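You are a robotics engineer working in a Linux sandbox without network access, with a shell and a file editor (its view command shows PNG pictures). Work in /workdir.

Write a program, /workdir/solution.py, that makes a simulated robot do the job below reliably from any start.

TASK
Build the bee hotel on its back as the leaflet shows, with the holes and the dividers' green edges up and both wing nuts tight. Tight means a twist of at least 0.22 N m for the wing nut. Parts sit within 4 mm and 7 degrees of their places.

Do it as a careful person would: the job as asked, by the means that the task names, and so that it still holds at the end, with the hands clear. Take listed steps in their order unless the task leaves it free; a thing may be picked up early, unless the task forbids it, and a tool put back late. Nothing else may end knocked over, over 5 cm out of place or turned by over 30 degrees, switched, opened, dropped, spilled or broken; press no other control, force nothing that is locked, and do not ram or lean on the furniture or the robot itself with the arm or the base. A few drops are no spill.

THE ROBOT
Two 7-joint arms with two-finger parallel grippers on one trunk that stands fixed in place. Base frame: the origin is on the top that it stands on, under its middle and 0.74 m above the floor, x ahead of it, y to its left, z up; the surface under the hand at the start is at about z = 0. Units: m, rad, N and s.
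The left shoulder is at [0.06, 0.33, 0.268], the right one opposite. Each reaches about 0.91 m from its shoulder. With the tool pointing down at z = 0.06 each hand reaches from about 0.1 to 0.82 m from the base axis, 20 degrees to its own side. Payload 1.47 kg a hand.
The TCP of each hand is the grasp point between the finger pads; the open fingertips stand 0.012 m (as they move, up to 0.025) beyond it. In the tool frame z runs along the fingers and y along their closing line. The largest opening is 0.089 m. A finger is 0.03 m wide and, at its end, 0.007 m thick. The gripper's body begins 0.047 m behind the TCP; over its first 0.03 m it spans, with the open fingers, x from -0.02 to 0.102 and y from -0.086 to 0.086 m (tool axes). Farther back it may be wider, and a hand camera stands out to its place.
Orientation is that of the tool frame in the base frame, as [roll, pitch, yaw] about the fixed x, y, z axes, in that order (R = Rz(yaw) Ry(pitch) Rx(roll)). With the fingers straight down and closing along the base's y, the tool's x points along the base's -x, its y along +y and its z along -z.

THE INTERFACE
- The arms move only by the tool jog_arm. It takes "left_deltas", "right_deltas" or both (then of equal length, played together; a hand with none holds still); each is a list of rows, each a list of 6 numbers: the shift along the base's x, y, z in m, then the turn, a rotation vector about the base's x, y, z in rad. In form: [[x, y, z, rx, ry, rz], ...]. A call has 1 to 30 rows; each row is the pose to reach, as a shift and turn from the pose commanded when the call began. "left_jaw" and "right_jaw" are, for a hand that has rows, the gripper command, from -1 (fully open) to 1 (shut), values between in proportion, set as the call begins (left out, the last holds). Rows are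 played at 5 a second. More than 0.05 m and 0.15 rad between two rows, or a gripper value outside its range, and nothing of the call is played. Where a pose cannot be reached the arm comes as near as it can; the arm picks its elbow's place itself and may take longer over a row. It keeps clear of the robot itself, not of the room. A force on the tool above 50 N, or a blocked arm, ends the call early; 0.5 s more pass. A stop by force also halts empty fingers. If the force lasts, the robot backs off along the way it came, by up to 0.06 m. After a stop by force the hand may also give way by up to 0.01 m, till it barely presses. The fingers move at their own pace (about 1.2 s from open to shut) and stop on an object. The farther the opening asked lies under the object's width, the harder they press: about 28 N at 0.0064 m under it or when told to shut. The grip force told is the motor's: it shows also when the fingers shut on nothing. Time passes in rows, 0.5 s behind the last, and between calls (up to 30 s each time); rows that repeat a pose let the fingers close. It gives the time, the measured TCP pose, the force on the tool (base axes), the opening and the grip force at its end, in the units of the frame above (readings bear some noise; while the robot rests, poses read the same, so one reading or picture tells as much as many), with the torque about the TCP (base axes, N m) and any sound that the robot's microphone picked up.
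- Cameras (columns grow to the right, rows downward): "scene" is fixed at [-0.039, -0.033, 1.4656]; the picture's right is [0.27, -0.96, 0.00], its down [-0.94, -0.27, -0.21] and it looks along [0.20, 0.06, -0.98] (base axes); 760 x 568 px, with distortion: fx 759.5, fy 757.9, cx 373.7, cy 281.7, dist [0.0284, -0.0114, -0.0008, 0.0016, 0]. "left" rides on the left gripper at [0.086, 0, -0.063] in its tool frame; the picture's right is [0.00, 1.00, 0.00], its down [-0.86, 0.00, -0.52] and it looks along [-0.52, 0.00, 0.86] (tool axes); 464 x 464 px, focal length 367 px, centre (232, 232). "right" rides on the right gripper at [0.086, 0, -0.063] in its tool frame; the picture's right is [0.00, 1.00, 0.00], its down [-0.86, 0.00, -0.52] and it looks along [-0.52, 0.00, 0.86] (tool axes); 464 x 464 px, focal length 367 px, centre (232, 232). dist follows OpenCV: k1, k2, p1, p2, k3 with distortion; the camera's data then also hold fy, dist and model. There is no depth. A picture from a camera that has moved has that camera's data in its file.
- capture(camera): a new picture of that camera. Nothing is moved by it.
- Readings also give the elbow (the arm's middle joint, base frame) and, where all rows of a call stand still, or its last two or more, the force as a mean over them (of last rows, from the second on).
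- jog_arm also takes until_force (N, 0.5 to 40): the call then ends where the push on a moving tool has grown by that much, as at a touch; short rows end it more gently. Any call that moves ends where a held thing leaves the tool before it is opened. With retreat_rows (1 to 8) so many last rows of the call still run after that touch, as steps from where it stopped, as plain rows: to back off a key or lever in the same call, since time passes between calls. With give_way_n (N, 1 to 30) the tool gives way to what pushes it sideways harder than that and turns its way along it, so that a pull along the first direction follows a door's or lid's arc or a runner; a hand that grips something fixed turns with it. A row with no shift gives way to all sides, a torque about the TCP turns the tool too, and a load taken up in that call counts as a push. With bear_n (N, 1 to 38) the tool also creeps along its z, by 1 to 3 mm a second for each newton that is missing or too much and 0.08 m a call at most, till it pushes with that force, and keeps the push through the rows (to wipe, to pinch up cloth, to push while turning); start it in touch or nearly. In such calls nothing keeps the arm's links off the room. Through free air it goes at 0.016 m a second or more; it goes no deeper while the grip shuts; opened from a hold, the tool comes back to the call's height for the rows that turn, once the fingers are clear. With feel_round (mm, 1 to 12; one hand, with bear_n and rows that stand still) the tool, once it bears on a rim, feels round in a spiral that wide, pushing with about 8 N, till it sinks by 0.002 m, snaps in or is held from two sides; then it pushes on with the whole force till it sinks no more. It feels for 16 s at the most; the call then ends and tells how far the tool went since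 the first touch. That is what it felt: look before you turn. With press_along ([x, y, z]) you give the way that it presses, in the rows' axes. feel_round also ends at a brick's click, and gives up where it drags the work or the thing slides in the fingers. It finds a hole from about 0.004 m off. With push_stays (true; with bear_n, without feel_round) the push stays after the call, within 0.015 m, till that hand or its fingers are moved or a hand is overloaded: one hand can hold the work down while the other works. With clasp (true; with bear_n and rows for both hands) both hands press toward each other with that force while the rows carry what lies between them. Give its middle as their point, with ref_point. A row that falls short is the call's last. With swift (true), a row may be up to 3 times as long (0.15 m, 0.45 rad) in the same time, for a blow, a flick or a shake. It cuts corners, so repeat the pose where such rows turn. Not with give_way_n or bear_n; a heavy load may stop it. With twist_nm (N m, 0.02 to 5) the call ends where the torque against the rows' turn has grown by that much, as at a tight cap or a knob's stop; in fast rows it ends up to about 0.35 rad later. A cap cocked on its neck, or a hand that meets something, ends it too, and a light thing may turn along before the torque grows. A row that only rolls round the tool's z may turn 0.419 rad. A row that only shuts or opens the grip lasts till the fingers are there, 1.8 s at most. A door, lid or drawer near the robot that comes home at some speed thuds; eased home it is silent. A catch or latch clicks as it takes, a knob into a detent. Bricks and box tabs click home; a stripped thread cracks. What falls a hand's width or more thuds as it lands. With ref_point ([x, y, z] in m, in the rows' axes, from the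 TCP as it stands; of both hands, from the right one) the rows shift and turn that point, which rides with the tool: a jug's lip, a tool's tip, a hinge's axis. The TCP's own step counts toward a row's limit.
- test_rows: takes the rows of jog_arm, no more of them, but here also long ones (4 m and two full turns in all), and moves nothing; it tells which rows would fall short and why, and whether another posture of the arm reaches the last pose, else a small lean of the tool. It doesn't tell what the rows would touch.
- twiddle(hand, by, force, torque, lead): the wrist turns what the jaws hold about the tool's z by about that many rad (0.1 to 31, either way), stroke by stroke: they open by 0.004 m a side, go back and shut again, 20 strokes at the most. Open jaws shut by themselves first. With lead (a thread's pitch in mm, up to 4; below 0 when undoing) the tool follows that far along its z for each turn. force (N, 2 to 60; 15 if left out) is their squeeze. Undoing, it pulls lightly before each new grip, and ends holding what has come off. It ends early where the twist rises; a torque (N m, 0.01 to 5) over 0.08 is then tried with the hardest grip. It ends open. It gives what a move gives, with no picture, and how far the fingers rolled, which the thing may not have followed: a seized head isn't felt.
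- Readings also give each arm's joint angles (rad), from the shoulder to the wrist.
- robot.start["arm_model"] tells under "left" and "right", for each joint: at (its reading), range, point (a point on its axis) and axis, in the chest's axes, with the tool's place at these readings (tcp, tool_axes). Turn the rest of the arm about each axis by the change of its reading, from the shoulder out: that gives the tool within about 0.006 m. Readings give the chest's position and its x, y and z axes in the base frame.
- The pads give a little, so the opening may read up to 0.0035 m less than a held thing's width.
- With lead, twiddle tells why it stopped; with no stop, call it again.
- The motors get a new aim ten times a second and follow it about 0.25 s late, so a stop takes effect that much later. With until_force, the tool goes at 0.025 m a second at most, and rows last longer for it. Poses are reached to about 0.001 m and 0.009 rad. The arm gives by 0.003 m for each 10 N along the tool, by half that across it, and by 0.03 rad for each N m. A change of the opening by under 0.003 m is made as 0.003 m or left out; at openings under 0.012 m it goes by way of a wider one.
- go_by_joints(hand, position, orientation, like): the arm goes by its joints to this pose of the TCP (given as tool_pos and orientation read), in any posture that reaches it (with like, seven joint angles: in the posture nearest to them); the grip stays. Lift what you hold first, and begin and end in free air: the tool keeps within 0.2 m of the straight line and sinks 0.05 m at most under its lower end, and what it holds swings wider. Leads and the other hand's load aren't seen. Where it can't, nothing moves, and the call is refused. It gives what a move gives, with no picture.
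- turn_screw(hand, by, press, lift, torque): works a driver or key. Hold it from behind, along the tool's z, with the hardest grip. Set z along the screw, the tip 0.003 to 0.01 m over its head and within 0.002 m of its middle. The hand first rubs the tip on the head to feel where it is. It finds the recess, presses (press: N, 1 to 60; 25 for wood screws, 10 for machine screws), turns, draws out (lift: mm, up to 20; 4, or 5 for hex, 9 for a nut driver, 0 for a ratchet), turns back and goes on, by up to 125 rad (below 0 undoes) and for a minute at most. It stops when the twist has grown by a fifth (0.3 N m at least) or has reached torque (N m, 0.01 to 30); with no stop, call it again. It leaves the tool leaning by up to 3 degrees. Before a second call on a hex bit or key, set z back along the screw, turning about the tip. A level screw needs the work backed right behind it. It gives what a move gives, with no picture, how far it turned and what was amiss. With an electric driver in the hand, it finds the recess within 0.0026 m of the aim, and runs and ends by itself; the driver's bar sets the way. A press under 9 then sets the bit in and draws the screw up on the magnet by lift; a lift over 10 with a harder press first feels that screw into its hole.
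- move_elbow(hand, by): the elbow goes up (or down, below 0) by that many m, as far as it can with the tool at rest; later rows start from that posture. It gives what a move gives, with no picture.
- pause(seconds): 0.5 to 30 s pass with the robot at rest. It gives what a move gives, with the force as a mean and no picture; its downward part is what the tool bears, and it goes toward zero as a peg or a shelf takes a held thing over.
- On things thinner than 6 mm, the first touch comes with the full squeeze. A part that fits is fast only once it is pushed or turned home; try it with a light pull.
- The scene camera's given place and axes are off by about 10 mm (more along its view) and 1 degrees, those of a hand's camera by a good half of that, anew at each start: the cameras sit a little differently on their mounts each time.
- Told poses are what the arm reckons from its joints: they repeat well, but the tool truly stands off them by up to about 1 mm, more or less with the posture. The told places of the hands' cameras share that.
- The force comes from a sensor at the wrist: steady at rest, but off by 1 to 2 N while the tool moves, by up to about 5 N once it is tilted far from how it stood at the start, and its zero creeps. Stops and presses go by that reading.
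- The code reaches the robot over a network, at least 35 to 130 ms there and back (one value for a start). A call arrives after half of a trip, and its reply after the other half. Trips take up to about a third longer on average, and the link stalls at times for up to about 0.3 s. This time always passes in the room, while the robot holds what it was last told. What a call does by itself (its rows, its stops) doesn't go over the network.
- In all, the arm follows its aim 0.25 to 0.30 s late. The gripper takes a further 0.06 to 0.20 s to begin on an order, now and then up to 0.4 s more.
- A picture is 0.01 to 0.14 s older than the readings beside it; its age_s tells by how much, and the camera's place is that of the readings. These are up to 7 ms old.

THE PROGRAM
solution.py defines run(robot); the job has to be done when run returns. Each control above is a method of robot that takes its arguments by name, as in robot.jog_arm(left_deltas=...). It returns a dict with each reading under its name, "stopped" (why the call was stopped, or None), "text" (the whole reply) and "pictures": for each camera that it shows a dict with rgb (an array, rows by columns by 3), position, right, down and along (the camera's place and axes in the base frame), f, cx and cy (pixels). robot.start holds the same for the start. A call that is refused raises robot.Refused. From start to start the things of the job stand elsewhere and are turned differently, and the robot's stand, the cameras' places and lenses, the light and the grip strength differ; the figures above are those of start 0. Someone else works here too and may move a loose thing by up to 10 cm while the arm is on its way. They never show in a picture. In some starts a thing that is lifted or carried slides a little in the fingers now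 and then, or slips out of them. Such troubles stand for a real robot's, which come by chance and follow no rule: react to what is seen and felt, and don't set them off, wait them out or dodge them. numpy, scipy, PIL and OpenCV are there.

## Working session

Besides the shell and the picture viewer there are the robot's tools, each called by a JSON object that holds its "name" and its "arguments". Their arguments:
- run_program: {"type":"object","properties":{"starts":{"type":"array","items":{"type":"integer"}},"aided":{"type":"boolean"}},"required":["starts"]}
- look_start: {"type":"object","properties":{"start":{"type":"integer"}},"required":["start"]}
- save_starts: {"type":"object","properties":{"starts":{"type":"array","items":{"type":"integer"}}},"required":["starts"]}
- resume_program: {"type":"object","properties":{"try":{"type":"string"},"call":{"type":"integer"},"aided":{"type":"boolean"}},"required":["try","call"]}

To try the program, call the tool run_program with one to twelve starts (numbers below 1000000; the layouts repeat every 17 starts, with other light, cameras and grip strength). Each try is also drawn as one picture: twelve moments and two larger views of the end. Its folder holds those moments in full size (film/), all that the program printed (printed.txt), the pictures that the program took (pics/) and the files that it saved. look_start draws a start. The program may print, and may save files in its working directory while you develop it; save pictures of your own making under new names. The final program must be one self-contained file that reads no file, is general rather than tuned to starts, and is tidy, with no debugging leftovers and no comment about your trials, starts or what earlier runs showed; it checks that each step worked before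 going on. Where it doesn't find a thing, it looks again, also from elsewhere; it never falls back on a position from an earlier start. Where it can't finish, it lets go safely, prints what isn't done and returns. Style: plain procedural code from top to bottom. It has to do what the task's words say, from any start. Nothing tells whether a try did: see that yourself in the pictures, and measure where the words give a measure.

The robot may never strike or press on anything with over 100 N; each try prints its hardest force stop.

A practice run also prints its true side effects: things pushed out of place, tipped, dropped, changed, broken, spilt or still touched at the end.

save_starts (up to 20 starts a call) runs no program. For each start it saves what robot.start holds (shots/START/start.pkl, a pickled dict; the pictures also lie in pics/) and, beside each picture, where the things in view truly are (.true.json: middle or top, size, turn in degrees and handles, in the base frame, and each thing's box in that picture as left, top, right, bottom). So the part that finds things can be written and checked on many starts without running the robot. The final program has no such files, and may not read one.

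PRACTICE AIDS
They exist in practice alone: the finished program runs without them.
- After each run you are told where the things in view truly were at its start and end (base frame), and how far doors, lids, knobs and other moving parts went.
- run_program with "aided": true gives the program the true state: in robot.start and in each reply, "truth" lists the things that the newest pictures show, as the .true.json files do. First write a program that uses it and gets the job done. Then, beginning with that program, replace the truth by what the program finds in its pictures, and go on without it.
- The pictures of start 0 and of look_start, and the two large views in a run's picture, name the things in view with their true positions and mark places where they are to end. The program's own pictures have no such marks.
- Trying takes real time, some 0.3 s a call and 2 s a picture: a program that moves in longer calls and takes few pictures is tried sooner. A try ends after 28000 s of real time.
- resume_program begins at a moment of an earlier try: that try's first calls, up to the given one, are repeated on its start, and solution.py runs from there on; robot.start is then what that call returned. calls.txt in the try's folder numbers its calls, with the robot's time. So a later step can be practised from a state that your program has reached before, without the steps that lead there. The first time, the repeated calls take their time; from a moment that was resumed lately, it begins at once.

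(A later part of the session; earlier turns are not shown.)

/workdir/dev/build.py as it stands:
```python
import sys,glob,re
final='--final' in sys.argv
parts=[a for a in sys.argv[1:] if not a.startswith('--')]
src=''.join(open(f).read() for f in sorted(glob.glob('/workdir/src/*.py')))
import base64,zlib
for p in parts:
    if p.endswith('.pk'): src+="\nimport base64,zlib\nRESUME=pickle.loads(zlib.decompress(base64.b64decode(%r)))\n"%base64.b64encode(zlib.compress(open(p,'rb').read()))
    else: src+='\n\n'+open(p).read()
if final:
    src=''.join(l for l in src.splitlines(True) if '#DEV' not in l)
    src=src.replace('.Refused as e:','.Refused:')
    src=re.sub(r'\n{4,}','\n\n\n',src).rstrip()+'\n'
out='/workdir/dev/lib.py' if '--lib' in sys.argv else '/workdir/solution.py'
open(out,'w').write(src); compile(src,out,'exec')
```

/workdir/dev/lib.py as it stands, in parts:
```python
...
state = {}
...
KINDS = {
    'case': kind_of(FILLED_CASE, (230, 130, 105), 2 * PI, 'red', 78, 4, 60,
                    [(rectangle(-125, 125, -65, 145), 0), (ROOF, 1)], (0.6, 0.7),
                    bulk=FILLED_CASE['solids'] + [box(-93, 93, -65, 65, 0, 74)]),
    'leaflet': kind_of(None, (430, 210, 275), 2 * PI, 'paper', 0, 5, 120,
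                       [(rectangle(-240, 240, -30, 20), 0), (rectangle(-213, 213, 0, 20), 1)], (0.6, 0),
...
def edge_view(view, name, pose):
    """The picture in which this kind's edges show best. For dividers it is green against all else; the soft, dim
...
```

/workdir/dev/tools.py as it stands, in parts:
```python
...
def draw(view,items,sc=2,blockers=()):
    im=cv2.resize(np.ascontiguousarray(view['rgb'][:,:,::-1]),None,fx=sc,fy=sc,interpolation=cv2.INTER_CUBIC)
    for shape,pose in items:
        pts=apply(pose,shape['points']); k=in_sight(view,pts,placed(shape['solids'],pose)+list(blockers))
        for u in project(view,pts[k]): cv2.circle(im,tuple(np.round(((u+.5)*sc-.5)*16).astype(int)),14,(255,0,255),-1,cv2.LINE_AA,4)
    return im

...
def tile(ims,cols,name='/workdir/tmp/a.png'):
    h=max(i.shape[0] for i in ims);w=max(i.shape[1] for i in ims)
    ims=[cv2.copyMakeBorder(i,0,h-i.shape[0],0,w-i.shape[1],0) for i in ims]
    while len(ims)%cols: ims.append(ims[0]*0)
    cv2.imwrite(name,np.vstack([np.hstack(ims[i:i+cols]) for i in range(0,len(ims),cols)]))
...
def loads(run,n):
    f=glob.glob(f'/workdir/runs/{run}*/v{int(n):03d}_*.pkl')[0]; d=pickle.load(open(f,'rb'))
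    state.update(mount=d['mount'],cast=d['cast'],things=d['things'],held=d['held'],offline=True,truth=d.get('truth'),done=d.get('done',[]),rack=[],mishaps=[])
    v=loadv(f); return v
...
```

```bash
cd /workdir && grep -v "seen\|stroke" runs/036_start42/log.txt | cut -c1-200 | head -70
```

```text
457 701s checkpoint 11
458 701s    test: [0.117  0.1801 0.0271] (row 7: the arm would meet the other arm; short by 0.004 m and 0.0 rad; no clear posture reaches the last pose from here; it does 
459 701s    test: [0.117  0.1795 0.0271] (row 7: the arm would meet the other arm; short by 0.006 m and 0.0 rad; no clear posture reaches the last pose from here; it does 
460 701s    test: [0.1135 0.179  0.0284] (row 7: the arm would meet the other arm; short by 0.023 m and 0.035 rad; no clear posture reaches the last pose from here; it doe
461 701s    test: [0.1134 0.1802 0.0284] (row 7: the arm would meet the other arm; short by 0.029 m and 0.035 rad; no clear posture reaches the last pose from here; it doe
462 701s    test: [0.117  0.1807 0.0271] (row 7: the arm would meet the other arm; short by 0.006 m and 0.0 rad; no clear posture reaches the last pose from here; it does 
463 701s    test: [0.1091 0.1784 0.0293] (row 7: the arm would meet the other arm; short by 0.026 m and 0.052 rad; another posture of the arm reaches the last pose)
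464 701s    test: [0.109  0.1804 0.0293] (row 6: the arm would meet the other arm; short by 0.015 m and 0.017 rad; no clear posture reaches the last pose from here; it doe
467 709s pick lying nut right cost 4.9122 at [0.1106 0.1803] lean 0.25
471 713s    near 0.032 1.0 [ 0.1856 -0.0314] 0.0001 TRUE [ 0.5 -0.7 -0. ] yaw -0.2 tilt 90
473 716s    near 0 1.0 [-0.2185 -0.0475] -0.0021 TRUE [ 0.5 -0.5  0. ] yaw -0.1 tilt 90
475 718s    width 0.0377 force [0.3 0.5 0.4]
479 731s    stop: stopped in row 29 (right hand): the force on the tool changed by as much as was asked; the commanded pose now 
479 731s    NOTE set down [ 0.18 -0.04] [ 0.0912  0.0954 -0.3394] [0.  0.4 0.4]
487 750s pick lying nut left cost 1.146 at [ 0.18 -0.04] lean 0.0
488 750s TROUBLE the lying nut does not stand as it did
488 750s checkpoint 11
493 756s pick nut on its right wing left cost 0.7393 at [ 0.1776 -0.0387] lean 0.15
497 759s    near 0.032 0.9714 [-0.0167  0.2788] -0.0023 TRUE [ 0.1 -0.9  0. ] yaw 0.2 tilt 90
499 762s    near 0 0.9429 [ 0.4121 -0.1913] -0.0115 TRUE [-0.2 -0.6  0. ] yaw 0.9 tilt 90
501 765s    width 0.0248 force [ 0.5  0.2 10.8]
501 765s TROUBLE the grip on the nut on its right wing is not as it should be
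501 765s checkpoint 11
506 772s pick nut on its right wing left cost 1.2401 at [ 0.1779 -0.0381] lean 0.15
508 774s TROUBLE the nut on its right wing does not stand as it did
508 774s checkpoint 11
513 780s pick nut on both wings left cost 0.8454 at [ 0.1741 -0.0502] lean 0.15
517 783s    near 0.032 1.0 [0.5639 0.6945] 0.0015 TRUE [-1.3 -0.7 -1. ] yaw -0.0 tilt 122
519 786s    near 0 0.9143 [0.0502 0.3434] -0.0028 TRUE [-1.6 -0.9 -1. ] yaw 0.1 tilt 122
521 789s    width 0.0377 force [0.3 0.4 0.6]
524 795s tip at 1.3 [0.48 0.4 ] 0.6753 [0.503, -0.147, -0.646, 2.253, -0.105, 1.004, -1.318]
525 798s    tilted [-0.052, 0.663, -0.75, 2.114, 1.335, 1.855, -2.793] [0.268, 0.3771, 0.4749]
526 804s    stop: stopped in row 28 (left hand): the force on the tool changed by as much as was asked; the commanded pose now l
526 804s    set down [ 0.5442 -0.2546  9.1556] [-0.6 -1.3  3. ]
530 815s pick standing nut left cost 1.0017 at [0.48 0.4 ] lean 0.0
534 819s    near 0.032 0.9688 [ 0.1121 -0.2088] -0.0023 TRUE [ 0.3  0.9 -0.5] yaw -0.5 tilt 0
536 822s    near 0 0.9062 [0.2959 0.0125] 0.0036 TRUE [ 0.   0.8 -0.5] yaw -0.7 tilt 0
538 824s    width 0.0371 force [0.  0.1 1. ]
541 831s nut on -0.104 cost -0.578
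542 831s    in hand 0.9298 [-0.7 -0.  -0. ] [ 0.   0.  -1.6] width 0.0371 TRUE [ 1.4 -0.1  0.9] yaw -1.5 tilt 1
542 831s    case 0.7978 [ 0.2553 -0.9769] -0.2058 TRUE [ 1.3 -0.5  0.5] yaw 0.4 tilt 0
544 832s    in hand 0.8492 [0. 0. 0.] [-0.  -0.  -0.3] width 0.0371 TRUE [0.9 0.1 0.3] yaw -2.6 tilt 1
544 832s    case 0.7924 [0.3341 0.0708] -0.0295 TRUE [ 1.1 -0.2  0.5] yaw 0.4 tilt 0
546 834s    in hand 0.8594 [0. 0. 0.] [ 0.   0.  -0.1] width 0.0371 TRUE [0.8 0.3 1.1] yaw -1.7 tilt 1
546 834s    case 0.7976 [ 0.0201 -0.0792] -0.019 TRUE [ 1.2 -0.1  0.5] yaw 0.5 tilt 0
548 835s    in hand 0.95 [ 0. -0.  0.] [0.  0.  0.3] width 0.0371 TRUE [ 0.6 -0.5 -0. ] yaw -1.5 tilt 1
548 835s    case 0.7359 [-0.2115  0.3014] 0.1864 TRUE [ 1.  -0.5  0.5] yaw 0.3 tilt 0
550 839s    stop: stopped in row 14 (left hand): the force on the tool changed by as much as was asked; the commanded pose now l
550 839s    touch [-0.9955 -0.0565 -8.0172] [0.  0.  0.1]
552 844s    first turn [-0.6955  0.7435 -9.0172] [-2.9  1.5  1.4] 0.01 0.0377
553 845s    pull 1.8 0.0 [-2.2  1.3 -1.5] 0.0377
620 971s    stop: stopped in row 4 (left hand): the torque grew by the amount asked; the commanded pose is now the measured one
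633 984s       proof [0.18, 0.18, 0.18, 0.23, 0.18, 0.27, 0.22, 0.27, 0.38, 0.28, 0.32, 0.4, 0.47]
635 985s tight at 95.0 TRUE [1.1 1.  0.5] yaw 0.8 tilt 0
637 987s    case 0.7935 [-0.334  -0.1232] -1.3109 TRUE [ 1.  -0.1  0.5] yaw -0.4 tilt 0
637 987s checkpoint 12
```

```bash
cd /workdir && cp -r src tmp/src_037 && python3 dev/build.py && cat dev/leaf.py
```

```text
from tools import *
ims=[]
for r in RUNS:
    setup(r); vs=runviews(r)
    t=truth(vs,'leaflet')
    if not t: print(r,'none'); continue
    t=t[0]
    pose=flat(*t['centre'][:2],np.radians(t['yaw']),t['centre'][2])@rigid(turn=(np.arctan2(0.81,0.587),0,0))
    def merit(v):
        pts=apply(pose,[(x,y,0) for x in (-.2,0,.2) for y in (-.16,-.08)])
        return in_sight(v,pts).sum()-norm(camera_of(v)[:3,3]-pose[:3,3])
    v=max(vs,key=merit)
    ims.append(ortho(v,pose,(-220,220),(-175,0),s=1.15,grid=1000))
tile(ims,3)
```

{"name": "run_program", "arguments": {"starts": [44,41,37,47,48,49,50,51,52,53,54,55], "aided": true}}

```text
start 44: the program ran to its end; ended at 876 s after 560 calls; force stops 0; side effects: none; picture: runs/037_start44/film.png
truly, at the start (base frame, m): hotel case middle [0.385, 0.023, 0.053], turned -88.0 degrees; long divider middle [0.318, 0.25, 0.039], turned -90.0 degrees; short divider middle [0.242, 0.25, 0.039], turned -90.0 degrees; short divider middle [0.28, 0.25, 0.039], turned -90.0 degrees; drilled block middle [0.612, -0.259, 0.033], turned -175.0 degrees; drilled block middle [0.212, -0.341, 0.033], turned -161.0 degrees; drilled log middle [0.545, -0.236, 0.033], turned 86.0 degrees; drilled log middle [0.146, -0.131, 0.033], turned -148.0 degrees; cane bundle middle [0.328, -0.3, 0.033], turned -131.0 degrees; cane bundle middle [0.343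, -0.183, 0.033], turned 66.0 degrees; mesh guard middle [0.445, 0.309, 0.01], turned -93.0 degrees; wing nut middle [0.252, -0.143, 0.008], turned 123.0 degrees; wing nut middle [0.203, 0.086, 0.008], turned 71.0 degrees; leaflet middle [0.637, 0.05, 0.133], turned -90.0 degrees
truly, at the end (base frame, m): hotel case middle [0.385, 0.022, 0.053], turned -88.0 degrees; long divider middle [0.354, 0.021, 0.041], turned -88.0 degrees; short divider middle [0.356, -0.007, 0.041], turned -178.0 degrees; short divider middle [0.353, 0.049, 0.041], turned -179.0 degrees; drilled block middle [0.328, -0.035, 0.041], turned 1.0 degrees; drilled block middle [0.38, 0.078, 0.041], turned -87.0 degrees; drilled log middle [0.326, 0.076, 0.041], turned 152.0 degrees; drilled log middle [0.385, -0.036, 0.041], turned -155.0 degrees; cane bundle middle [0.382, 0.022, 0.041], turned -84.0 degrees; cane bundle middle [0.327, 0.019, 0.041], turned 96.0 degrees; mesh guard middle [0.354, 0.02, 0.086], turned -89.0 degrees; wing nut middle [0.351, 0.125, 0.106], turned 4.0 degrees; wing nut middle [0.357, -0.083, 0.106], turned 44.0 degrees

start 41: the program ran to its end; ended at 992 s after 629 calls; force stops 0; side effects: none; picture: runs/037_start41/film.png
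truly, at the start (base frame, m): hotel case middle [0.241, 0.043, 0.053], turned 116.0 degrees; long divider middle [0.318, 0.3, 0.039], turned -90.0 degrees; short divider middle [0.242, 0.3, 0.039], turned -90.0 degrees; short divider middle [0.28, 0.3, 0.039], turned -90.0 degrees; drilled block middle [0.321, -0.368, 0.033], turned -144.0 degrees; drilled block middle [0.411, -0.213, 0.033], turned 118.0 degrees; drilled log middle [0.168, -0.27, 0.033], turned -2.0 degrees; drilled log middle [0.585, -0.311, 0.033], turned 98.0 degrees; cane bundle middle [0.427, -0.139, 0.033], turned 0.0 degrees; cane bundle middle [0.498, 0.082, 0.033], turned 102.0 degrees; mesh guard middle [0.44, 0.355, 0.01], turned -88.0 degrees; wing nut middle [0.467, -0.043, 0.008], turned 151.0 degrees; wing nut middle [0.279, -0.277, 0.008], turned 167.0 degrees; leaflet middle [0.655, 0.01, 0.133], turned -93.0 degrees
truly, at the end (base frame, m): hotel case middle [0.241, 0.043, 0.053], turned 115.0 degrees; short divider middle [0.281, 0.031, 0.041], turned -155.0 degrees; short divider middle [0.256, 0.081, 0.041], turned 25.0 degrees; drilled block middle [0.271, 0.119, 0.041], turned 25.0 degrees; drilled block middle [0.268, -0.006, 0.041], turned -65.0 degrees; drilled log middle [0.32, 0.017, 0.041], turned 51.0 degrees; drilled log middle [0.221, 0.094, 0.041], turned 171.0 degrees; cane bundle middle [0.244, 0.044, 0.041], turned 50.0 degrees; cane bundle middle [0.293, 0.068, 0.041], turned 111.0 degrees; mesh guard middle [0.27, 0.055, 0.086], turned 115.0 degrees; wing nut middle [0.313, -0.038, 0.106], turned -2.0 degrees; wing nut middle [0.225, 0.15, 0.106], turned -165.0 degrees

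start 37: the program ran to its end; ended at 1112 s after 694 calls; force stops 0; side effects: none; picture: runs/037_start37/film.png
truly, at the start (base frame, m): hotel case middle [0.4, 0.068, 0.053], turned -82.0 degrees; long divider middle [0.318, 0.35, 0.039], turned -90.0 degrees; short divider middle [0.242, 0.35, 0.039], turned -90.0 degrees; short divider middle [0.28, 0.35, 0.039], turned -90.0 degrees; drilled block middle [0.236, 0.206, 0.033], turned 67.0 degrees; drilled block middle [0.135, -0.197, 0.033], turned 11.0 degrees; drilled log middle [0.238, 0.017, 0.033], turned 19.0 degrees; drilled log middle [0.477, -0.185, 0.033], turned -131.0 degrees; cane bundle middle [0.274, -0.23, 0.033], turned -175.0 degrees; cane bundle middle [0.544, -0.325, 0.033], turned -70.0 degrees; mesh guard middle [0.434, 0.516, 0.01], turned 94.0 degrees; wing nut middle [0.382, -0.34, 0.008], turned -129.0 degrees; wing nut middle [0.167, 0.109, 0.008], turned 109.0 degrees; leaflet middle [0.655, 0.2, 0.133], turned -88.0 degrees
truly, at the end (base frame, m): hotel case middle [0.396, 0.074, 0.053], turned -85.0 degrees; long divider middle [0.365, 0.071, 0.041], turned -85.0 degrees; short divider middle [0.368, 0.043, 0.041], turned -175.0 degrees; short divider middle [0.363, 0.099, 0.041], turned -175.0 degrees; drilled block middle [0.342, 0.012, 0.041], turned 96.0 degrees; drilled block middle [0.388, 0.128, 0.041], turned 5.0 degrees; drilled log middle [0.4, 0.017, 0.041], turned -77.0 degrees; drilled log middle [0.333, 0.123, 0.041], turned -24.0 degrees; cane bundle middle [0.338, 0.067, 0.041], turned -152.0 degrees; cane bundle middle [0.394, 0.072, 0.041], turned -17.0 degrees; mesh guard middle [0.365, 0.07, 0.086], turned -85.0 degrees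; wing nut middle [0.356, 0.174, 0.106], turned -113.0 degrees; wing nut middle [0.375, -0.033, 0.106], turned 48.0 degrees

start 47: the program ran to its end; ended at 878 s after 541 calls; force stops 0; side effects: none; picture: runs/037_start47/film.png
truly, at the start (base frame, m): hotel case middle [0.351, 0.059, 0.053], turned -89.0 degrees; long divider middle [0.318, 0.3, 0.039], turned -90.0 degrees; short divider middle [0.242, 0.3, 0.039], turned -90.0 degrees; short divider middle [0.28, 0.3, 0.039], turned -90.0 degrees; drilled block middle [0.407, -0.156, 0.033], turned -99.0 degrees; drilled block middle [0.49, -0.137, 0.033], turned 160.0 degrees; drilled log middle [0.346, -0.31, 0.033], turned 121.0 degrees; drilled log middle [0.121, -0.162, 0.033], turned -58.0 degrees; cane bundle middle [0.264, -0.38, 0.033], turned -38.0 degrees; cane bundle middle [0.326, -0.133, 0.033], turned 174.0 degrees; mesh guard middle [0.571, 0.414, 0.01], turned 33.0 degrees; wing nut middle [0.43, -0.264, 0.008], turned 44.0 degrees; wing nut middle [0.16, -0.022, 0.008], turned 41.0 degrees; leaflet middle [0.654, 0.0, 0.133], turned -85.0 degrees
truly, at the end (base frame, m): hotel case middle [0.349, 0.06, 0.053], turned -90.0 degrees; long divider middle [0.319, 0.06, 0.041], turned -90.0 degrees; short divider middle [0.319, 0.032, 0.041], turned 180.0 degrees; short divider middle [0.319, 0.088, 0.041], turned 180.0 degrees; drilled block middle [0.291, 0.004, 0.041], turned -3.0 degrees; drilled block middle [0.346, 0.116, 0.041], turned -91.0 degrees; drilled log middle [0.291, 0.116, 0.041], turned -146.0 degrees; drilled log middle [0.348, 0.004, 0.041], turned -35.0 degrees; cane bundle middle [0.292, 0.059, 0.041], turned 26.0 degrees; cane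 bundle middle [0.346, 0.061, 0.041], turned 154.0 degrees; mesh guard middle [0.318, 0.06, 0.086], turned -90.0 degrees; wing nut middle [0.319, 0.164, 0.106], turned 3.0 degrees; wing nut middle [0.318, -0.044, 0.106], turned 123.0 degrees

start 48: the program ran to its end; ended at 884 s after 562 calls; force stops 0; side effects: none; picture: runs/037_start48/film.png
truly, at the start (base frame, m): hotel case middle [0.383, -0.103, 0.053], turned 75.0 degrees; long divider middle [0.318, 0.2, 0.039], turned -90.0 degrees; short divider middle [0.242, 0.2, 0.039], turned -90.0 degrees; short divider middle [0.28, 0.2, 0.039], turned -90.0 degrees; drilled block middle [0.132, -0.129, 0.033], turned -65.0 degrees; drilled block middle [0.322, -0.291, 0.033], turned -153.0 degrees; drilled log middle [0.269, -0.43, 0.033], turned 175.0 degrees; drilled log middle [0.495, -0.374, 0.033], turned 44.0 degrees; cane bundle middle [0.195, -0.225, 0.033], turned 99.0 degrees; cane bundle middle [0.514, -0.475, 0.033], turned 70.0 degrees; mesh guard middle [0.433, 0.22, 0.01], turned -82.0 degrees; wing nut middle [0.336, -0.378, 0.008], turned 132.0 degrees; wing nut middle [0.381, -0.481, 0.008], turned -58.0 degrees; leaflet middle [0.664, -0.078, 0.133], turned -94.0 degrees
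truly, at the end (base frame, m): hotel case middle [0.384, -0.102, 0.053], turned 74.0 degrees; short divider middle [0.406, -0.137, 0.041], turned 164.0 degrees; short divider middle [0.422, -0.083, 0.041], turned 164.0 degrees; drilled block middle [0.372, -0.157, 0.041], turned -107.0 degrees; drilled block middle [0.457, -0.063, 0.041], turned -16.0 degrees; drilled log middle [0.402, -0.049, 0.041], turned -102.0 degrees; drilled log middle [0.426, -0.171, 0.041], turned 69.0 degrees; cane bundle middle [0.441, -0.12, 0.041], turned 68.0 degrees; cane bundle middle [0.387, -0.104, 0.041], turned 133.0 degrees; mesh guard middle [0.414, -0.111, 0.086], turned -106.0 degrees

start 49: the program ran to its end; ended at 881 s after 549 calls; force stops 0; side effects: none; picture: runs/037_start49/film.png
truly, at the start (base frame, m): hotel case middle [0.312, 0.042, 0.053], turned -176.0 degrees; long divider middle [0.268, 0.3, 0.039], turned -90.0 degrees; short divider middle [0.192, 0.3, 0.039], turned -90.0 degrees; short divider middle [0.23, 0.3, 0.039], turned -90.0 degrees; drilled block middle [0.228, -0.353, 0.033], turned 57.0 degrees; drilled block middle [0.344, -0.155, 0.033], turned -79.0 degrees; drilled log middle [0.419, -0.106, 0.033], turned 90.0 degrees; drilled log middle [0.136, -0.16, 0.033], turned 180.0 degrees; cane bundle middle [0.407, -0.302, 0.033], turned -172.0 degrees; cane bundle middle [0.314, -0.275, 0.033], turned 9.0 degrees; mesh guard middle [0.397, 0.32, 0.01], turned 95.0 degrees; wing nut middle [0.263, -0.181, 0.008], turned -52.0 degrees; wing nut middle [0.11, 0.087, 0.008], turned 160.0 degrees; leaflet middle [0.61, 0.143, 0.133], turned -92.0 degrees
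truly, at the end (base frame, m): hotel case middle [0.313, 0.043, 0.053], turned -177.0 degrees; long divider middle [0.311, 0.074, 0.041], turned -177.0 degrees; short divider middle [0.339, 0.075, 0.041], turned 93.0 degrees; short divider middle [0.283, 0.072, 0.041], turned -87.0 degrees; drilled block middle [0.368, 0.051, 0.041], turned 94.0 degrees; drilled block middle [0.253, 0.099, 0.041], turned -85.0 degrees; drilled log middle [0.365, 0.104, 0.041], turned 60.0 degrees; drilled log middle [0.255, 0.041, 0.041], turned -111.0 degrees; cane bundle middle [0.314, 0.045, 0.041], turned -118.0 degrees; cane bundle middle [0.309, 0.101, 0.041], turned 63.0 degrees; mesh guard middle [0.312, 0.073, 0.086], turned -177.0 degrees; wing nut middle [0.415, 0.08, 0.106], turned -113.0 degrees; wing nut middle [0.207, 0.068, 0.106], turned 97.0 degrees

start 50: the program ran to its end; ended at 913 s after 564 calls; force stops 0; side effects: none; picture: runs/037_start50/film.png
truly, at the start (base frame, m): hotel case middle [0.225, -0.045, 0.053], turned -58.0 degrees; long divider middle [0.318, 0.25, 0.039], turned -90.0 degrees; short divider middle [0.28, 0.25, 0.039], turned -90.0 degrees; drilled block middle [0.439, -0.009, 0.033], turned -56.0 degrees; drilled block middle [0.171, -0.263, 0.033], turned 50.0 degrees; drilled log middle [0.472, -0.179, 0.033], turned 104.0 degrees; drilled log middle [0.488, -0.312, 0.033], turned 91.0 degrees; cane bundle middle [0.393, -0.388, 0.033], turned 171.0 degrees; cane bundle middle [0.388, -0.245, 0.033], turned 49.0 degrees; mesh guard middle [0.563, 0.295, 0.01], turned 2.0 degrees; wing nut middle [0.461, -0.074, 0.008], turned -19.0 degrees; wing nut middle [0.288, -0.296, 0.008], turned 64.0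 degrees; leaflet middle [0.656, -0.043, 0.133], turned -90.0 degrees
truly, at the end (base frame, m): hotel case middle [0.225, -0.046, 0.053], turned -59.0 degrees; long divider middle [0.199, -0.061, 0.041], turned -59.0 degrees; short divider middle [0.185, -0.038, 0.041], turned -149.0 degrees; short divider middle [0.213, -0.085, 0.041], turned 31.0 degrees; drilled block middle [0.203, -0.124, 0.041], turned 31.0 degrees; drilled block middle [0.195, 0.0, 0.041], turned -59.0 degrees; drilled log middle [0.251, -0.095, 0.041], turned -179.0 degrees; drilled log middle [0.145, -0.027, 0.041], turned -179.0 degrees; cane bundle middle [0.222, -0.047, 0.041], turned -119.0 degrees; cane bundle middle [0.175, -0.076, 0.041], turned 125.0 degrees; mesh guard middle [0.199, -0.062, 0.086], turned -59.0 degrees; wing nut middle [0.252, -0.151, 0.106], turned 77.0 degrees

start 51: the program ran to its end; ended at 469 s after 305 calls; force stops 0; side effects: none; picture: runs/037_start51/film.png
truly, at the start (base frame, m): hotel case middle [0.408, 0.051, 0.053], turned -87.0 degrees; long divider middle [0.318, 0.35, 0.039], turned -90.0 degrees; short divider middle [0.242, 0.35, 0.039], turned -90.0 degrees; short divider middle [0.28, 0.35, 0.039], turned -90.0 degrees; drilled block middle [0.203, 0.121, 0.033], turned 138.0 degrees; drilled block middle [0.512, -0.115, 0.033], turned -31.0 degrees; drilled log middle [0.254, -0.283, 0.033], turned -4.0 degrees; drilled log middle [0.364, -0.208, 0.033], turned -82.0 degrees; cane bundle middle [0.272, -0.195, 0.033], turned 85.0 degrees; cane bundle middle [0.147, -0.131, 0.033], turned -136.0 degrees; mesh guard middle [0.45, 0.432, 0.01], turned 97.0 degrees; wing nut middle [0.217, -0.047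, 0.008], turned -136.0 degrees; wing nut middle [0.312, -0.359, 0.008], turned 93.0 degrees; leaflet middle [0.659, 0.16, 0.133], turned -88.0 degrees
truly, at the end (base frame, m): hotel case middle [0.408, 0.051, 0.053], turned -87.0 degrees; long divider middle [0.377, 0.049, 0.041], turned 93.0 degrees; short divider middle [0.539, -0.221, 0.033], turned -167.0 degrees; short divider middle [0.478, -0.34, 0.033], turned 179.0 degrees; drilled block middle [0.203, 0.121, 0.033], turned 138.0 degrees; drilled block middle [0.512, -0.115, 0.033], turned -31.0 degrees; drilled log middle [0.254, -0.283, 0.033], turned -4.0 degrees; drilled log middle [0.364, -0.208, 0.033], turned -82.0 degrees; cane bundle middle [0.272, -0.195, 0.033], turned 85.0 degrees; cane bundle middle [0.147, -0.131, 0.033], turned -136.0 degrees; mesh guard middle [0.45, 0.432, 0.01], turned 97.0 degrees; wing nut middle [0.217, -0.047, 0.008], turned -136.0 degrees; wing nut middle [0.312, -0.359, 0.008], turned 93.0 degrees
Not finished: the short divider has slid in the fingers. Still to be fitted: short divider, short divider, block, block, log, log, cane bundle, cane bundle, guard, wing nut, wing nut.

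start 52: the program ran to its end; ended at 1131 s after 750 calls; force stops 0; side effects: none; picture: runs/037_start52/film.png
truly, at the start (base frame, m): hotel case middle [0.353, 0.007, 0.053], turned -101.0 degrees; long divider middle [0.268, 0.3, 0.039], turned -90.0 degrees; short divider middle [0.192, 0.3, 0.039], turned -90.0 degrees; short divider middle [0.23, 0.3, 0.039], turned -90.0 degrees; drilled block middle [0.294, -0.214, 0.033], turned 20.0 degrees; drilled block middle [0.171, 0.084, 0.033], turned 130.0 degrees; drilled log middle [0.173, -0.223, 0.033], turned 126.0 degrees; drilled log middle [0.193, -0.377, 0.033], turned -101.0 degrees; cane bundle middle [0.412, -0.383, 0.033], turned 145.0 degrees; cane bundle middle [0.374, -0.248, 0.033], turned -110.0 degrees; mesh guard middle [0.497, 0.399, 0.01], turned -63.0 degrees; wing nut middle [0.076, 0.191, 0.008], turned -145.0 degrees; wing nut middle [0.164, 0.018, 0.008], turned -158.0 degrees; leaflet middle [0.593, 0.01, 0.133], turned -92.0 degrees
truly, at the end (base frame, m): hotel case middle [0.352, 0.007, 0.053], turned -102.0 degrees; long divider middle [0.322, 0.013, 0.041], turned -101.0 degrees; short divider middle [0.328, 0.041, 0.041], turned 169.0 degrees; short divider middle [0.317, -0.014, 0.041], turned -12.0 degrees; drilled block middle [0.285, -0.038, 0.041], turned 79.0 degrees; drilled block middle [0.361, 0.062, 0.041], turned 167.0 degrees; drilled log middle [0.338, -0.048, 0.041], turned 139.0 degrees; drilled log middle [0.306, 0.074, 0.041], turned -46.0 degrees; cane bundle middle [0.349, 0.007, 0.041], turned -165.0 degrees; cane bundle middle [0.295, 0.018, 0.041], turned -48.0 degrees; mesh guard middle [0.322, 0.013, 0.086], turned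 -102.0 degrees; wing nut middle [0.301, -0.089, 0.106], turned 142.0 degrees; wing nut middle [0.343, 0.115, 0.106], turned -116.0 degrees

start 53: the program ran to its end; ended at 1068 s after 707 calls; force stops 0; side effects: none; picture: runs/037_start53/film.png
truly, at the start (base frame, m): hotel case middle [0.361, -0.081, 0.053], turned -92.0 degrees; long divider middle [0.318, 0.15, 0.039], turned -90.0 degrees; short divider middle [0.242, 0.15, 0.039], turned -90.0 degrees; short divider middle [0.28, 0.15, 0.039], turned -90.0 degrees; drilled block middle [0.39, -0.518, 0.033], turned -117.0 degrees; drilled block middle [0.14, -0.427, 0.033], turned -59.0 degrees; drilled log middle [0.157, -0.05, 0.033], turned 64.0 degrees; drilled log middle [0.408, -0.369, 0.033], turned -149.0 degrees; cane bundle middle [0.386, -0.263, 0.033], turned -154.0 degrees; mesh guard middle [0.434, 0.265, 0.01], turned -87.0 degrees; wing nut middle [0.268, -0.251, 0.008], turned -88.0 degrees; wing nut middle [0.268, -0.346, 0.008], turned -96.0 degrees; leaflet middle [0.646, -0.059, 0.133], turned -89.0 degrees
truly, at the end (base frame, m): hotel case middle [0.36, -0.081, 0.053], turned -93.0 degrees; drilled block middle [0.3, -0.132, 0.041], turned -3.0 degrees; cane bundle middle [0.357, -0.081, 0.041], turned 21.0 degrees; mesh guard middle [0.33, -0.079, 0.086], turned -94.0 degrees; wing nut middle [0.335, 0.025, 0.106], turned -18.0 degrees; wing nut middle [0.323, -0.183, 0.106], turned -29.0 degrees

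start 54: the program ran to its end; ended at 361 s after 234 calls; force stops 0; side effects: none; picture: runs/037_start54/film.png
truly, at the start (base frame, m): hotel case middle [0.4, 0.068, 0.053], turned -82.0 degrees; long divider middle [0.318, 0.35, 0.039], turned -90.0 degrees; short divider middle [0.242, 0.35, 0.039], turned -90.0 degrees; short divider middle [0.28, 0.35, 0.039], turned -90.0 degrees; drilled block middle [0.236, 0.206, 0.033], turned 67.0 degrees; drilled block middle [0.135, -0.197, 0.033], turned 11.0 degrees; drilled log middle [0.238, 0.017, 0.033], turned 19.0 degrees; drilled log middle [0.477, -0.185, 0.033], turned -131.0 degrees; cane bundle middle [0.274, -0.23, 0.033], turned -175.0 degrees; cane bundle middle [0.544, -0.325, 0.033], turned -70.0 degrees; mesh guard middle [0.434, 0.517, 0.01], turned 94.0 degrees; wing nut middle [0.382, -0.34, 0.008], turned -129.0 degrees; wing nut middle [0.166, 0.109, 0.008], turned 109.0 degrees; leaflet middle [0.655, 0.2, 0.133], turned -88.0 degrees
truly, at the end (base frame, m): hotel case middle [0.4, 0.068, 0.053], turned -82.0 degrees; long divider middle [0.369, 0.064, 0.041], turned -81.0 degrees; short divider middle [0.231, -0.068, 0.003], turned 162.0 degrees; short divider middle [0.374, 0.036, 0.041], turned -172.0 degrees; drilled block middle [0.236, 0.206, 0.033], turned 67.0 degrees; drilled block middle [0.135, -0.197, 0.033], turned 11.0 degrees; drilled log middle [0.238, 0.017, 0.033], turned 19.0 degrees; drilled log middle [0.477, -0.185, 0.033], turned -131.0 degrees; cane bundle middle [0.274, -0.23, 0.033], turned -175.0 degrees; cane bundle middle [0.544, -0.325, 0.033], turned -70.0 degrees; mesh guard middle [0.434, 0.517, 0.01], turned 94.0 degrees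; wing nut middle [0.382, -0.34, 0.008], turned -129.0 degrees; wing nut middle [0.166, 0.109, 0.008], turned 109.0 degrees
Not finished: no short divider is to be seen. Still to be fitted: short divider, block, block, log, log, cane bundle, cane bundle, guard, wing nut, wing nut.

start 55: the program ran to its end; ended at 256 s after 171 calls; force stops 0; side effects: none; picture: runs/037_start55/film.png
truly, at the start (base frame, m): hotel case middle [0.387, 0.114, 0.053], turned 158.0 degrees; long divider middle [0.318, 0.35, 0.039], turned -90.0 degrees; short divider middle [0.242, 0.35, 0.039], turned -90.0 degrees; short divider middle [0.28, 0.35, 0.039], turned -90.0 degrees; drilled block middle [0.231, -0.113, 0.033], turned 54.0 degrees; drilled block middle [0.457, -0.075, 0.033], turned -140.0 degrees; drilled log middle [0.407, -0.195, 0.033], turned 75.0 degrees; drilled log middle [0.169, -0.295, 0.033], turned -24.0 degrees; cane bundle middle [0.389, -0.369, 0.033], turned -137.0 degrees; cane bundle middle [0.498, -0.281, 0.033], turned 142.0 degrees; mesh guard middle [0.496, 0.403, 0.01], turned -98.0 degrees; wing nut middle [0.259, -0.269, 0.008], turned 48.0 degrees; wing nut middle [0.158, 0.037, 0.008], turned -101.0 degrees; leaflet middle [0.648, 0.052, 0.133], turned -90.0 degrees
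truly, at the end (base frame, m): hotel case middle [0.387, 0.114, 0.053], turned 158.0 degrees; long divider middle [0.399, 0.143, 0.041], turned 158.0 degrees; short divider middle [0.242, 0.35, 0.039], turned -90.0 degrees; short divider middle [0.28, 0.35, 0.039], turned -90.0 degrees; drilled block middle [0.231, -0.113, 0.033], turned 54.0 degrees; drilled block middle [0.457, -0.075, 0.033], turned -140.0 degrees; drilled log middle [0.407, -0.195, 0.033], turned 75.0 degrees; drilled log middle [0.169, -0.295, 0.033], turned -24.0 degrees; cane bundle middle [0.389, -0.369, 0.033], turned -137.0 degrees; cane bundle middle [0.498, -0.281, 0.033], turned 142.0 degrees; mesh guard middle [0.496, 0.403, 0.01], turned -98.0 degrees; wing nut middle [0.259, -0.269, 0.008], turned 48.0 degrees; wing nut middle [0.158, 0.037, 0.008], turned -101.0 degrees; leaflet middle [0.648, 0.052, 0.133], turned -90.0 degrees
Not finished: no long divider is to be seen. Still to be fitted: long divider, short divider, short divider, block, block, log, log, cane bundle, cane bundle, guard, wing nut, wing nut.
```

```bash
cd /workdir && for s in 51 54 55; do echo == $s; sed -n '/stock/,$p' runs/037_start$s/log.txt | grep -v "seen\|checkpoint\|stop:\|stock" | cut -c1-170 | tail -n 62; done
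```

```text
== 51
157 248s    case 0.8638 [0.3153 0.1857] -0.0483 TRUE [-0.2  0.1  0.5] yaw 0.3 tilt 0
157 248s    sits long divider 0.9608 [0.6302 0.0018] 0.3574 TRUE [-0.3  0.2  0. ] yaw -0.1 tilt 0
163 263s pick short divider right cost 1.4903 at [0.2427 0.3488] lean 0.55
164 263s    NOTE not recognised, share there 0.7651
167 266s    near 0.032 0.7981 [-0.0261 -0.0417] -0.0012 TRUE [-0.4 -0.4  0. ] yaw 0.1 tilt 0
169 269s    near 0 0.6649 [-0.364  0.122] 0.0009 TRUE [-0.3 -0.   0. ] yaw 0.0 tilt 0
171 272s    width 0.006 force [-0.2 -0.3  0.5]
174 278s put short divider cost 0.1211 [0.028 0.   ] 0 0
175 278s    in hand 0.5588 [-13.7  -0.1  -0. ] [-0.  -0.  -0.2] width 0.006 TRUE [  5.7   0.7 -21.9] yaw 0.4 tilt 10
175 278s TROUBLE the short divider has slid in the fingers
178 287s    NOTE set down [ 0.54 -0.22] [-0.6842  0.0182 16.1962] [-0.3 -0.3  1.7]
186 296s pick short divider right cost 0.0 at [ 0.54 -0.22] lean 0.55
187 296s    NOTE not recognised, share there 0.7995
190 298s    near 0.032 0.7054 [-0.1388  0.1457] 0.0037 TRUE [-0.8 -0.5  0. ] yaw 0.2 tilt 0
192 302s    near 0 0.6405 [0.132  0.1646] -0.0007 TRUE [-0.9 -0.7  0. ] yaw 0.2 tilt 0
194 304s    width 0.006 force [-0.1 -0.5  0.5]
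197 309s put short divider cost 0.1211 [0.028 0.   ] 0 0
198 309s    in hand 0.6728 [-14.    0.1   0. ] [-0.   0.  -0.1] width 0.006 TRUE [14.4  0.4 -0.4] yaw -0.2 tilt 0
198 309s TROUBLE the short divider has slid in the fingers
201 320s    NOTE set down [ 0.54 -0.22] [0.3158 0.3182 0.2962] [-0.4 -0.4  0.9]
209 329s pick short divider right cost 0.5 at [ 0.54 -0.22] lean 0.55
210 329s    NOTE not recognised, share there 0.8279
213 332s    near 0.032 0.6679 [0.2998 0.2496] 0.0009 TRUE [-0.6 -0.7  0. ] yaw 0.1 tilt 0
215 335s    near 0 0.6371 [-0.3819  0.2167] 0.0001 TRUE [-0.1 -0.8  0. ] yaw 0.0 tilt 0
217 337s    width 0.006 force [-0.3 -0.4  0.4]
220 343s put short divider cost 0.1211 [0.028 0.   ] 0 0
221 343s    in hand 0.6796 [ 0.6  0.2 -0. ] [ 0.  -0.  -0.2] width 0.006 TRUE [-0.6  0.1 -0.4] yaw -0.1 tilt 0
221 343s    case 0.8932 [-0.9212  0.4622] 0.0527 TRUE [-0.6 -0.8  0.5] yaw 0.2 tilt 0
223 344s    in hand 0.7643 [-13.   -0.1   0. ] [ 0.  -0.   0.2] width 0.006 TRUE [12.2 -0.1  0.6] yaw 0.2 tilt 0
223 344s TROUBLE the short divider has slid in the fingers
226 354s    NOTE set down [ 0.54 -0.22] [-0.5217 -0.5672 -0.5038] [-0.4 -0.2  0.9]
234 365s pick short divider right cost 0.5164 at [0.2805 0.3488] lean 0.55
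235 365s    NOTE not recognised, share there 0.8596
238 368s    near 0.032 0.7553 [0.6522 0.2521] 0.0025 TRUE [-0.3 -0.9  0. ] yaw -0.0 tilt 0
240 371s    near 0 0.7593 [-0.4412  0.0644] 0.0003 TRUE [-0.3 -0.4  0. ] yaw -0.1 tilt 0
242 373s    width 0.006 force [-0.1 -0.2  0.3]
245 380s put short divider cost 0.1209 [0.028 0.   ] 0 0
246 380s    in hand 0.7021 [-14.    0.1  -0. ] [-0.  -0.   0.1] width 0.006 TRUE [12.   0.2  0.1] yaw -0.1 tilt 0
246 380s TROUBLE the short divider has slid in the fingers
249 391s    NOTE set down [ 0.48 -0.34] [ 0.1902  0.3669 -0.4038] [0.  0.1 1.6]
257 400s pick short divider right cost 0.0 at [ 0.48 -0.34] lean 0.55
258 400s    NOTE not recognised, share there 0.7771
261 403s    near 0.032 0.721 [0.2421 0.0573] 0.0027 TRUE [-0.5 -0.4  0. ] yaw 0.3 tilt 0
263 406s    near 0 0.6603 [-0.2454 -0.0011] -0.0011 TRUE [-0.2 -0.4  0. ] yaw 0.4 tilt 0
265 408s    width 0.006 force [-0.1 -0.1  0.4]
268 414s put short divider cost 0.1209 [0.028 0.   ] 0 0
269 414s    in hand 0.7975 [-1.7 -0.1 -0. ] [ 0.  -0.  -0.1] width 0.006 TRUE [ 0.2 -0.3 -2.7] yaw 0.1 tilt 3
269 414s    case 0.9078 [0.0284 0.0942] -0.0476 TRUE [-0.7 -0.8  0.5] yaw 0.3 tilt 0
271 416s    in hand 0.7573 [-11.5  -0.    0. ] [0. 0. 0.] width 0.006 TRUE [12.   0.9 -1.9] yaw 0.1 tilt 3
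271 416s TROUBLE the short divider has slid in the fingers
274 426s    NOTE set down [ 0.48 -0.34] [0.0101 0.0351 4.6962] [ 0.1 -0.3  0.2]
282 435s pick short divider right cost 0.5 at [ 0.48 -0.34] lean 0.55
283 435s    NOTE not recognised, share there 0.776
286 438s    near 0.032 0.83 [-0.1253  0.261 ] 0.0011 TRUE [-0.2 -0.2  0. ] yaw 0.4 tilt 0
288 441s    near 0 0.6792 [0.5831 0.1844] 0.0013 TRUE [-0.8 -0.3  0. ] yaw 0.4 tilt 0
290 443s    width 0.006 force [ 0.  -0.4  0.4]
293 450s put short divider cost 0.121 [0.028 0.   ] 0 0
294 450s    in hand 0.8335 [1.4 0.1 0. ] [ 0. -0. -0.] width 0.006 TRUE [-1.1 -0.3  0.7] yaw 0.2 tilt 0
294 450s    case 0.9298 [-0.0827  0.1628] -0.0131 TRUE [-0.9 -0.9  0.5] yaw 0.3 tilt 0
296 451s    in hand 0.7647 [-13.  -0.   0.] [0. 0. 0.] width 0.006 TRUE [12.1  0.4  0.7] yaw 0.1 tilt 0
296 451s TROUBLE the short divider has slid in the fingers
299 461s    NOTE set down [ 0.48 -0.34] [0.2266 0.0683 5.3962] [-0.3  0.1  0.9]
== 54
62 83s    NOTE straighten right False [-1.306, -0.103, 2.253, 1.923, 0.091, 1.155, -1.97]
66 117s pick long divider right cost 1.0427 at [0.3196 0.3504] lean 0.55
70 120s    near 0.032 0.9195 [-0.1632  0.3523] 0.0008 TRUE [ 0.3 -0.3  0. ] yaw -0.1 tilt 0
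72 123s    near 0 0.8553 [-0.0427  0.0338] -0.0006 TRUE [ 0.4 -0.3  0. ] yaw -0.1 tilt 0
74 126s    width 0.006 force [-0.1  0.4 -0.2]
77 131s put long divider cost 0.1095 [0. 0.] 0 0
78 131s    in hand 0.9753 [ 0.1 -0.   0. ] [-0.  0.  0.] width 0.006 TRUE [-0.1  0.4 -0.3] yaw -0.4 tilt 0
78 131s    case 0.9486 [-0.469  -0.0959] -0.0638 TRUE [ 0.6 -0.3  0.5] yaw -0.3 tilt 0
80 132s    in hand 0.9124 [0.1 0.1 0. ] [-0. -0. -0.] width 0.006 TRUE [ 0.6  0.3 -0.1] yaw -0.3 tilt 0
80 132s    case 0.931 [ 0.1039 -0.2402] -0.0374 TRUE [ 0.8 -0.2  0.5] yaw -0.3 tilt 0
82 140s    down: short by -0.5109 force [-0.7  1.   2.4]
86 144s    case 0.8393 [0.0574 0.242 ] 0.1389 TRUE [ 0.6 -0.2  0.5] yaw -0.4 tilt 0
86 144s    sits long divider 0.8606 [-0.6637  0.073 ] -0.1013 TRUE [ 0.2 -0.4  0. ] yaw -0.3 tilt 0
88 148s pick short divider right cost 1.079 at [0.2422 0.3493] lean 0.55
92 151s    near 0.032 0.9587 [-0.0859 -0.0498] 0.0004 TRUE [ 0.3 -0.2  0. ] yaw -0.1 tilt 0
94 154s    near 0 0.9004 [ 0.1147 -0.0931] -0.0006 TRUE [ 0.2 -0.3  0. ] yaw -0.1 tilt 0
96 156s    width 0.006 force [-0.2  0.5 -0.3]
99 163s put short divider cost 0.1018 [0.028 0.   ] 0 0
100 163s    in hand 0.932 [-0.4 -0.  -0. ] [-0.  0.  0.] width 0.006 TRUE [-0.5  0.3 -0.1] yaw -0.6 tilt 0
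100 163s    case 0.9046 [0.4743 0.3271] 0.0706 TRUE [0.2 0.2 0.5] yaw -0.5 tilt 0
102 165s    in hand 0.7501 [-13.5   0.    0. ] [ 0.  0. -0.] width 0.006 TRUE [13.1  1.6 -0.1] yaw 0.4 tilt 0
102 165s TROUBLE the short divider has slid in the fingers
105 174s    NOTE set down [ 0.3 -0.1] [0.0895 0.4428 0.0962] [-0.2  0.2  0.4]
111 182s    no route right [ 0.2206 -0.0972  0.1457]
115 195s pick short divider left cost 0.5843 at [ 0.3 -0.1] lean 0.55
119 198s    near 0.032 0.896 [ 0.2037 -0.498 ] 0.0011 TRUE [-0.7 -0.3  0. ] yaw -0.1 tilt 0
121 202s    near 0 0.8453 [-0.1339  0.1516] -0.0006 TRUE [-0.6 -0.5  0. ] yaw -0.1 tilt 0
123 204s    width 0.006 force [ 0.4 -0.3 -1. ]
126 209s TROUBLE the short divider has slipped out of the fingers
139 234s pick short divider right cost 0.5164 at [0.2795 0.3504] lean 0.55
143 238s    near 0.032 0.9702 [0.0718 0.3378] -0.001 TRUE [ 0.3 -0.4  0. ] yaw -0.0 tilt 0
145 241s    near 0 0.8138 [ 0.143  -0.1585] 0.0005 TRUE [ 0.2 -0.5  0. ] yaw -0.1 tilt 0
147 243s    width 0.006 force [-0.2  0.5 -0.1]
150 250s put short divider cost 0.1012 [0.028 0.   ] 0 0
151 250s    in hand 0.9774 [-0.7 -0.   0. ] [-0.  0.  0.] width 0.006 TRUE [ 0.4 -0.1 -0.7] yaw -0.2 tilt 0
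151 250s    case 0.8861 [-0.1524 -0.1368] -0.0832 TRUE [0.3 0.1 0.5] yaw -0.4 tilt 0
153 252s    in hand 0.9726 [-0.1 -0.   0. ] [0.  0.  0.1] width 0.006 TRUE [ 0.8  0.1 -0. ] yaw 0.2 tilt 0
153 252s    case 0.8872 [-0.2877 -0.2965] 0.094 TRUE [ 0.7 -0.2  0.5] yaw -0.5 tilt 0
155 260s    down: short by -0.0142 force [-0.6 -0.4  2.8]
159 264s    case 0.7799 [-0.2392  0.2431] -0.1563 TRUE [ 0.4 -0.4  0.5] yaw -0.3 tilt 0
159 264s    sits short divider 0.9957 [ 0.6512 -0.4157] -0.185 TRUE [0.3 0.1 0. ] yaw -0.2 tilt 0
== 55
62 80s    NOTE straighten right False [-1.538, -0.302, 2.48, 1.688, 0.197, 1.22, -2.047]
66 117s pick long divider right cost 1.0264 at [0.3189 0.3492] lean 0.55
70 120s    near 0.032 0.8818 [ 0.1524 -0.3137] 0.002 TRUE [ 0.1 -0.4  0. ] yaw -0.2 tilt 0
72 123s    near 0 0.8087 [-0.295   0.1897] 0.0004 TRUE [ 0.3 -0.1  0. ] yaw -0.2 tilt 0
74 125s    width 0.0061 force [-0.2  0.  -0.1]
77 132s put long divider cost 0.2444 [0. 0.] 0 0
78 132s    in hand 0.9168 [-1.  -0.1  0. ] [0.  0.  0.1] width 0.0061 TRUE [-0.4  0.1  0.1] yaw -0.3 tilt 0
78 132s    case 0.9368 [-0.299  -0.2534] -0.0127 TRUE [-1.   0.2  0.5] yaw -0.1 tilt 0
80 134s    in hand 0.9401 [0.  0.1 0. ] [-0.  -0.  -0.1] width 0.0061 TRUE [ 0.2  0.1 -0.7] yaw 0.3 tilt 0
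80 134s    case 0.9481 [ 0.0571 -0.1672] 0.0146 TRUE [-1.   0.1  0.5] yaw -0.1 tilt 0
82 137s    down: short by 58.6885 force [-0.6 -0.4 -0.1]
82 137s TROUBLE the long divider has slipped out of the fingers
```

```bash
cd /workdir && python3 dev/build.py --lib && cd dev && cat > t10.py <<'E'
from tools import *
ims=[]
for run,n in (('037_start51',175),('037_start51',198),('037_start51',221),('037_start51',223),('037_start54',102),('037_start55',80)):
    v=loads(run,n); h=state['held']; p=v['tool']@h['grip']
    a=draw(v,[(KINDS[h['kind']]['shape'],p)],1.3)[::-1,::-1]
    e=edge_view(v,h['kind'],p)['image']; e=cv2.resize(np.clip(e*4+80,0,255).astype(np.uint8),None,fx=1.3,fy=1.3)[::-1,::-1]
    ims.append(np.hstack([a[:,150:450],e[:,220:380]]))
tile(ims,3)
E
python3 t10.py
```

```text
(no output)
```

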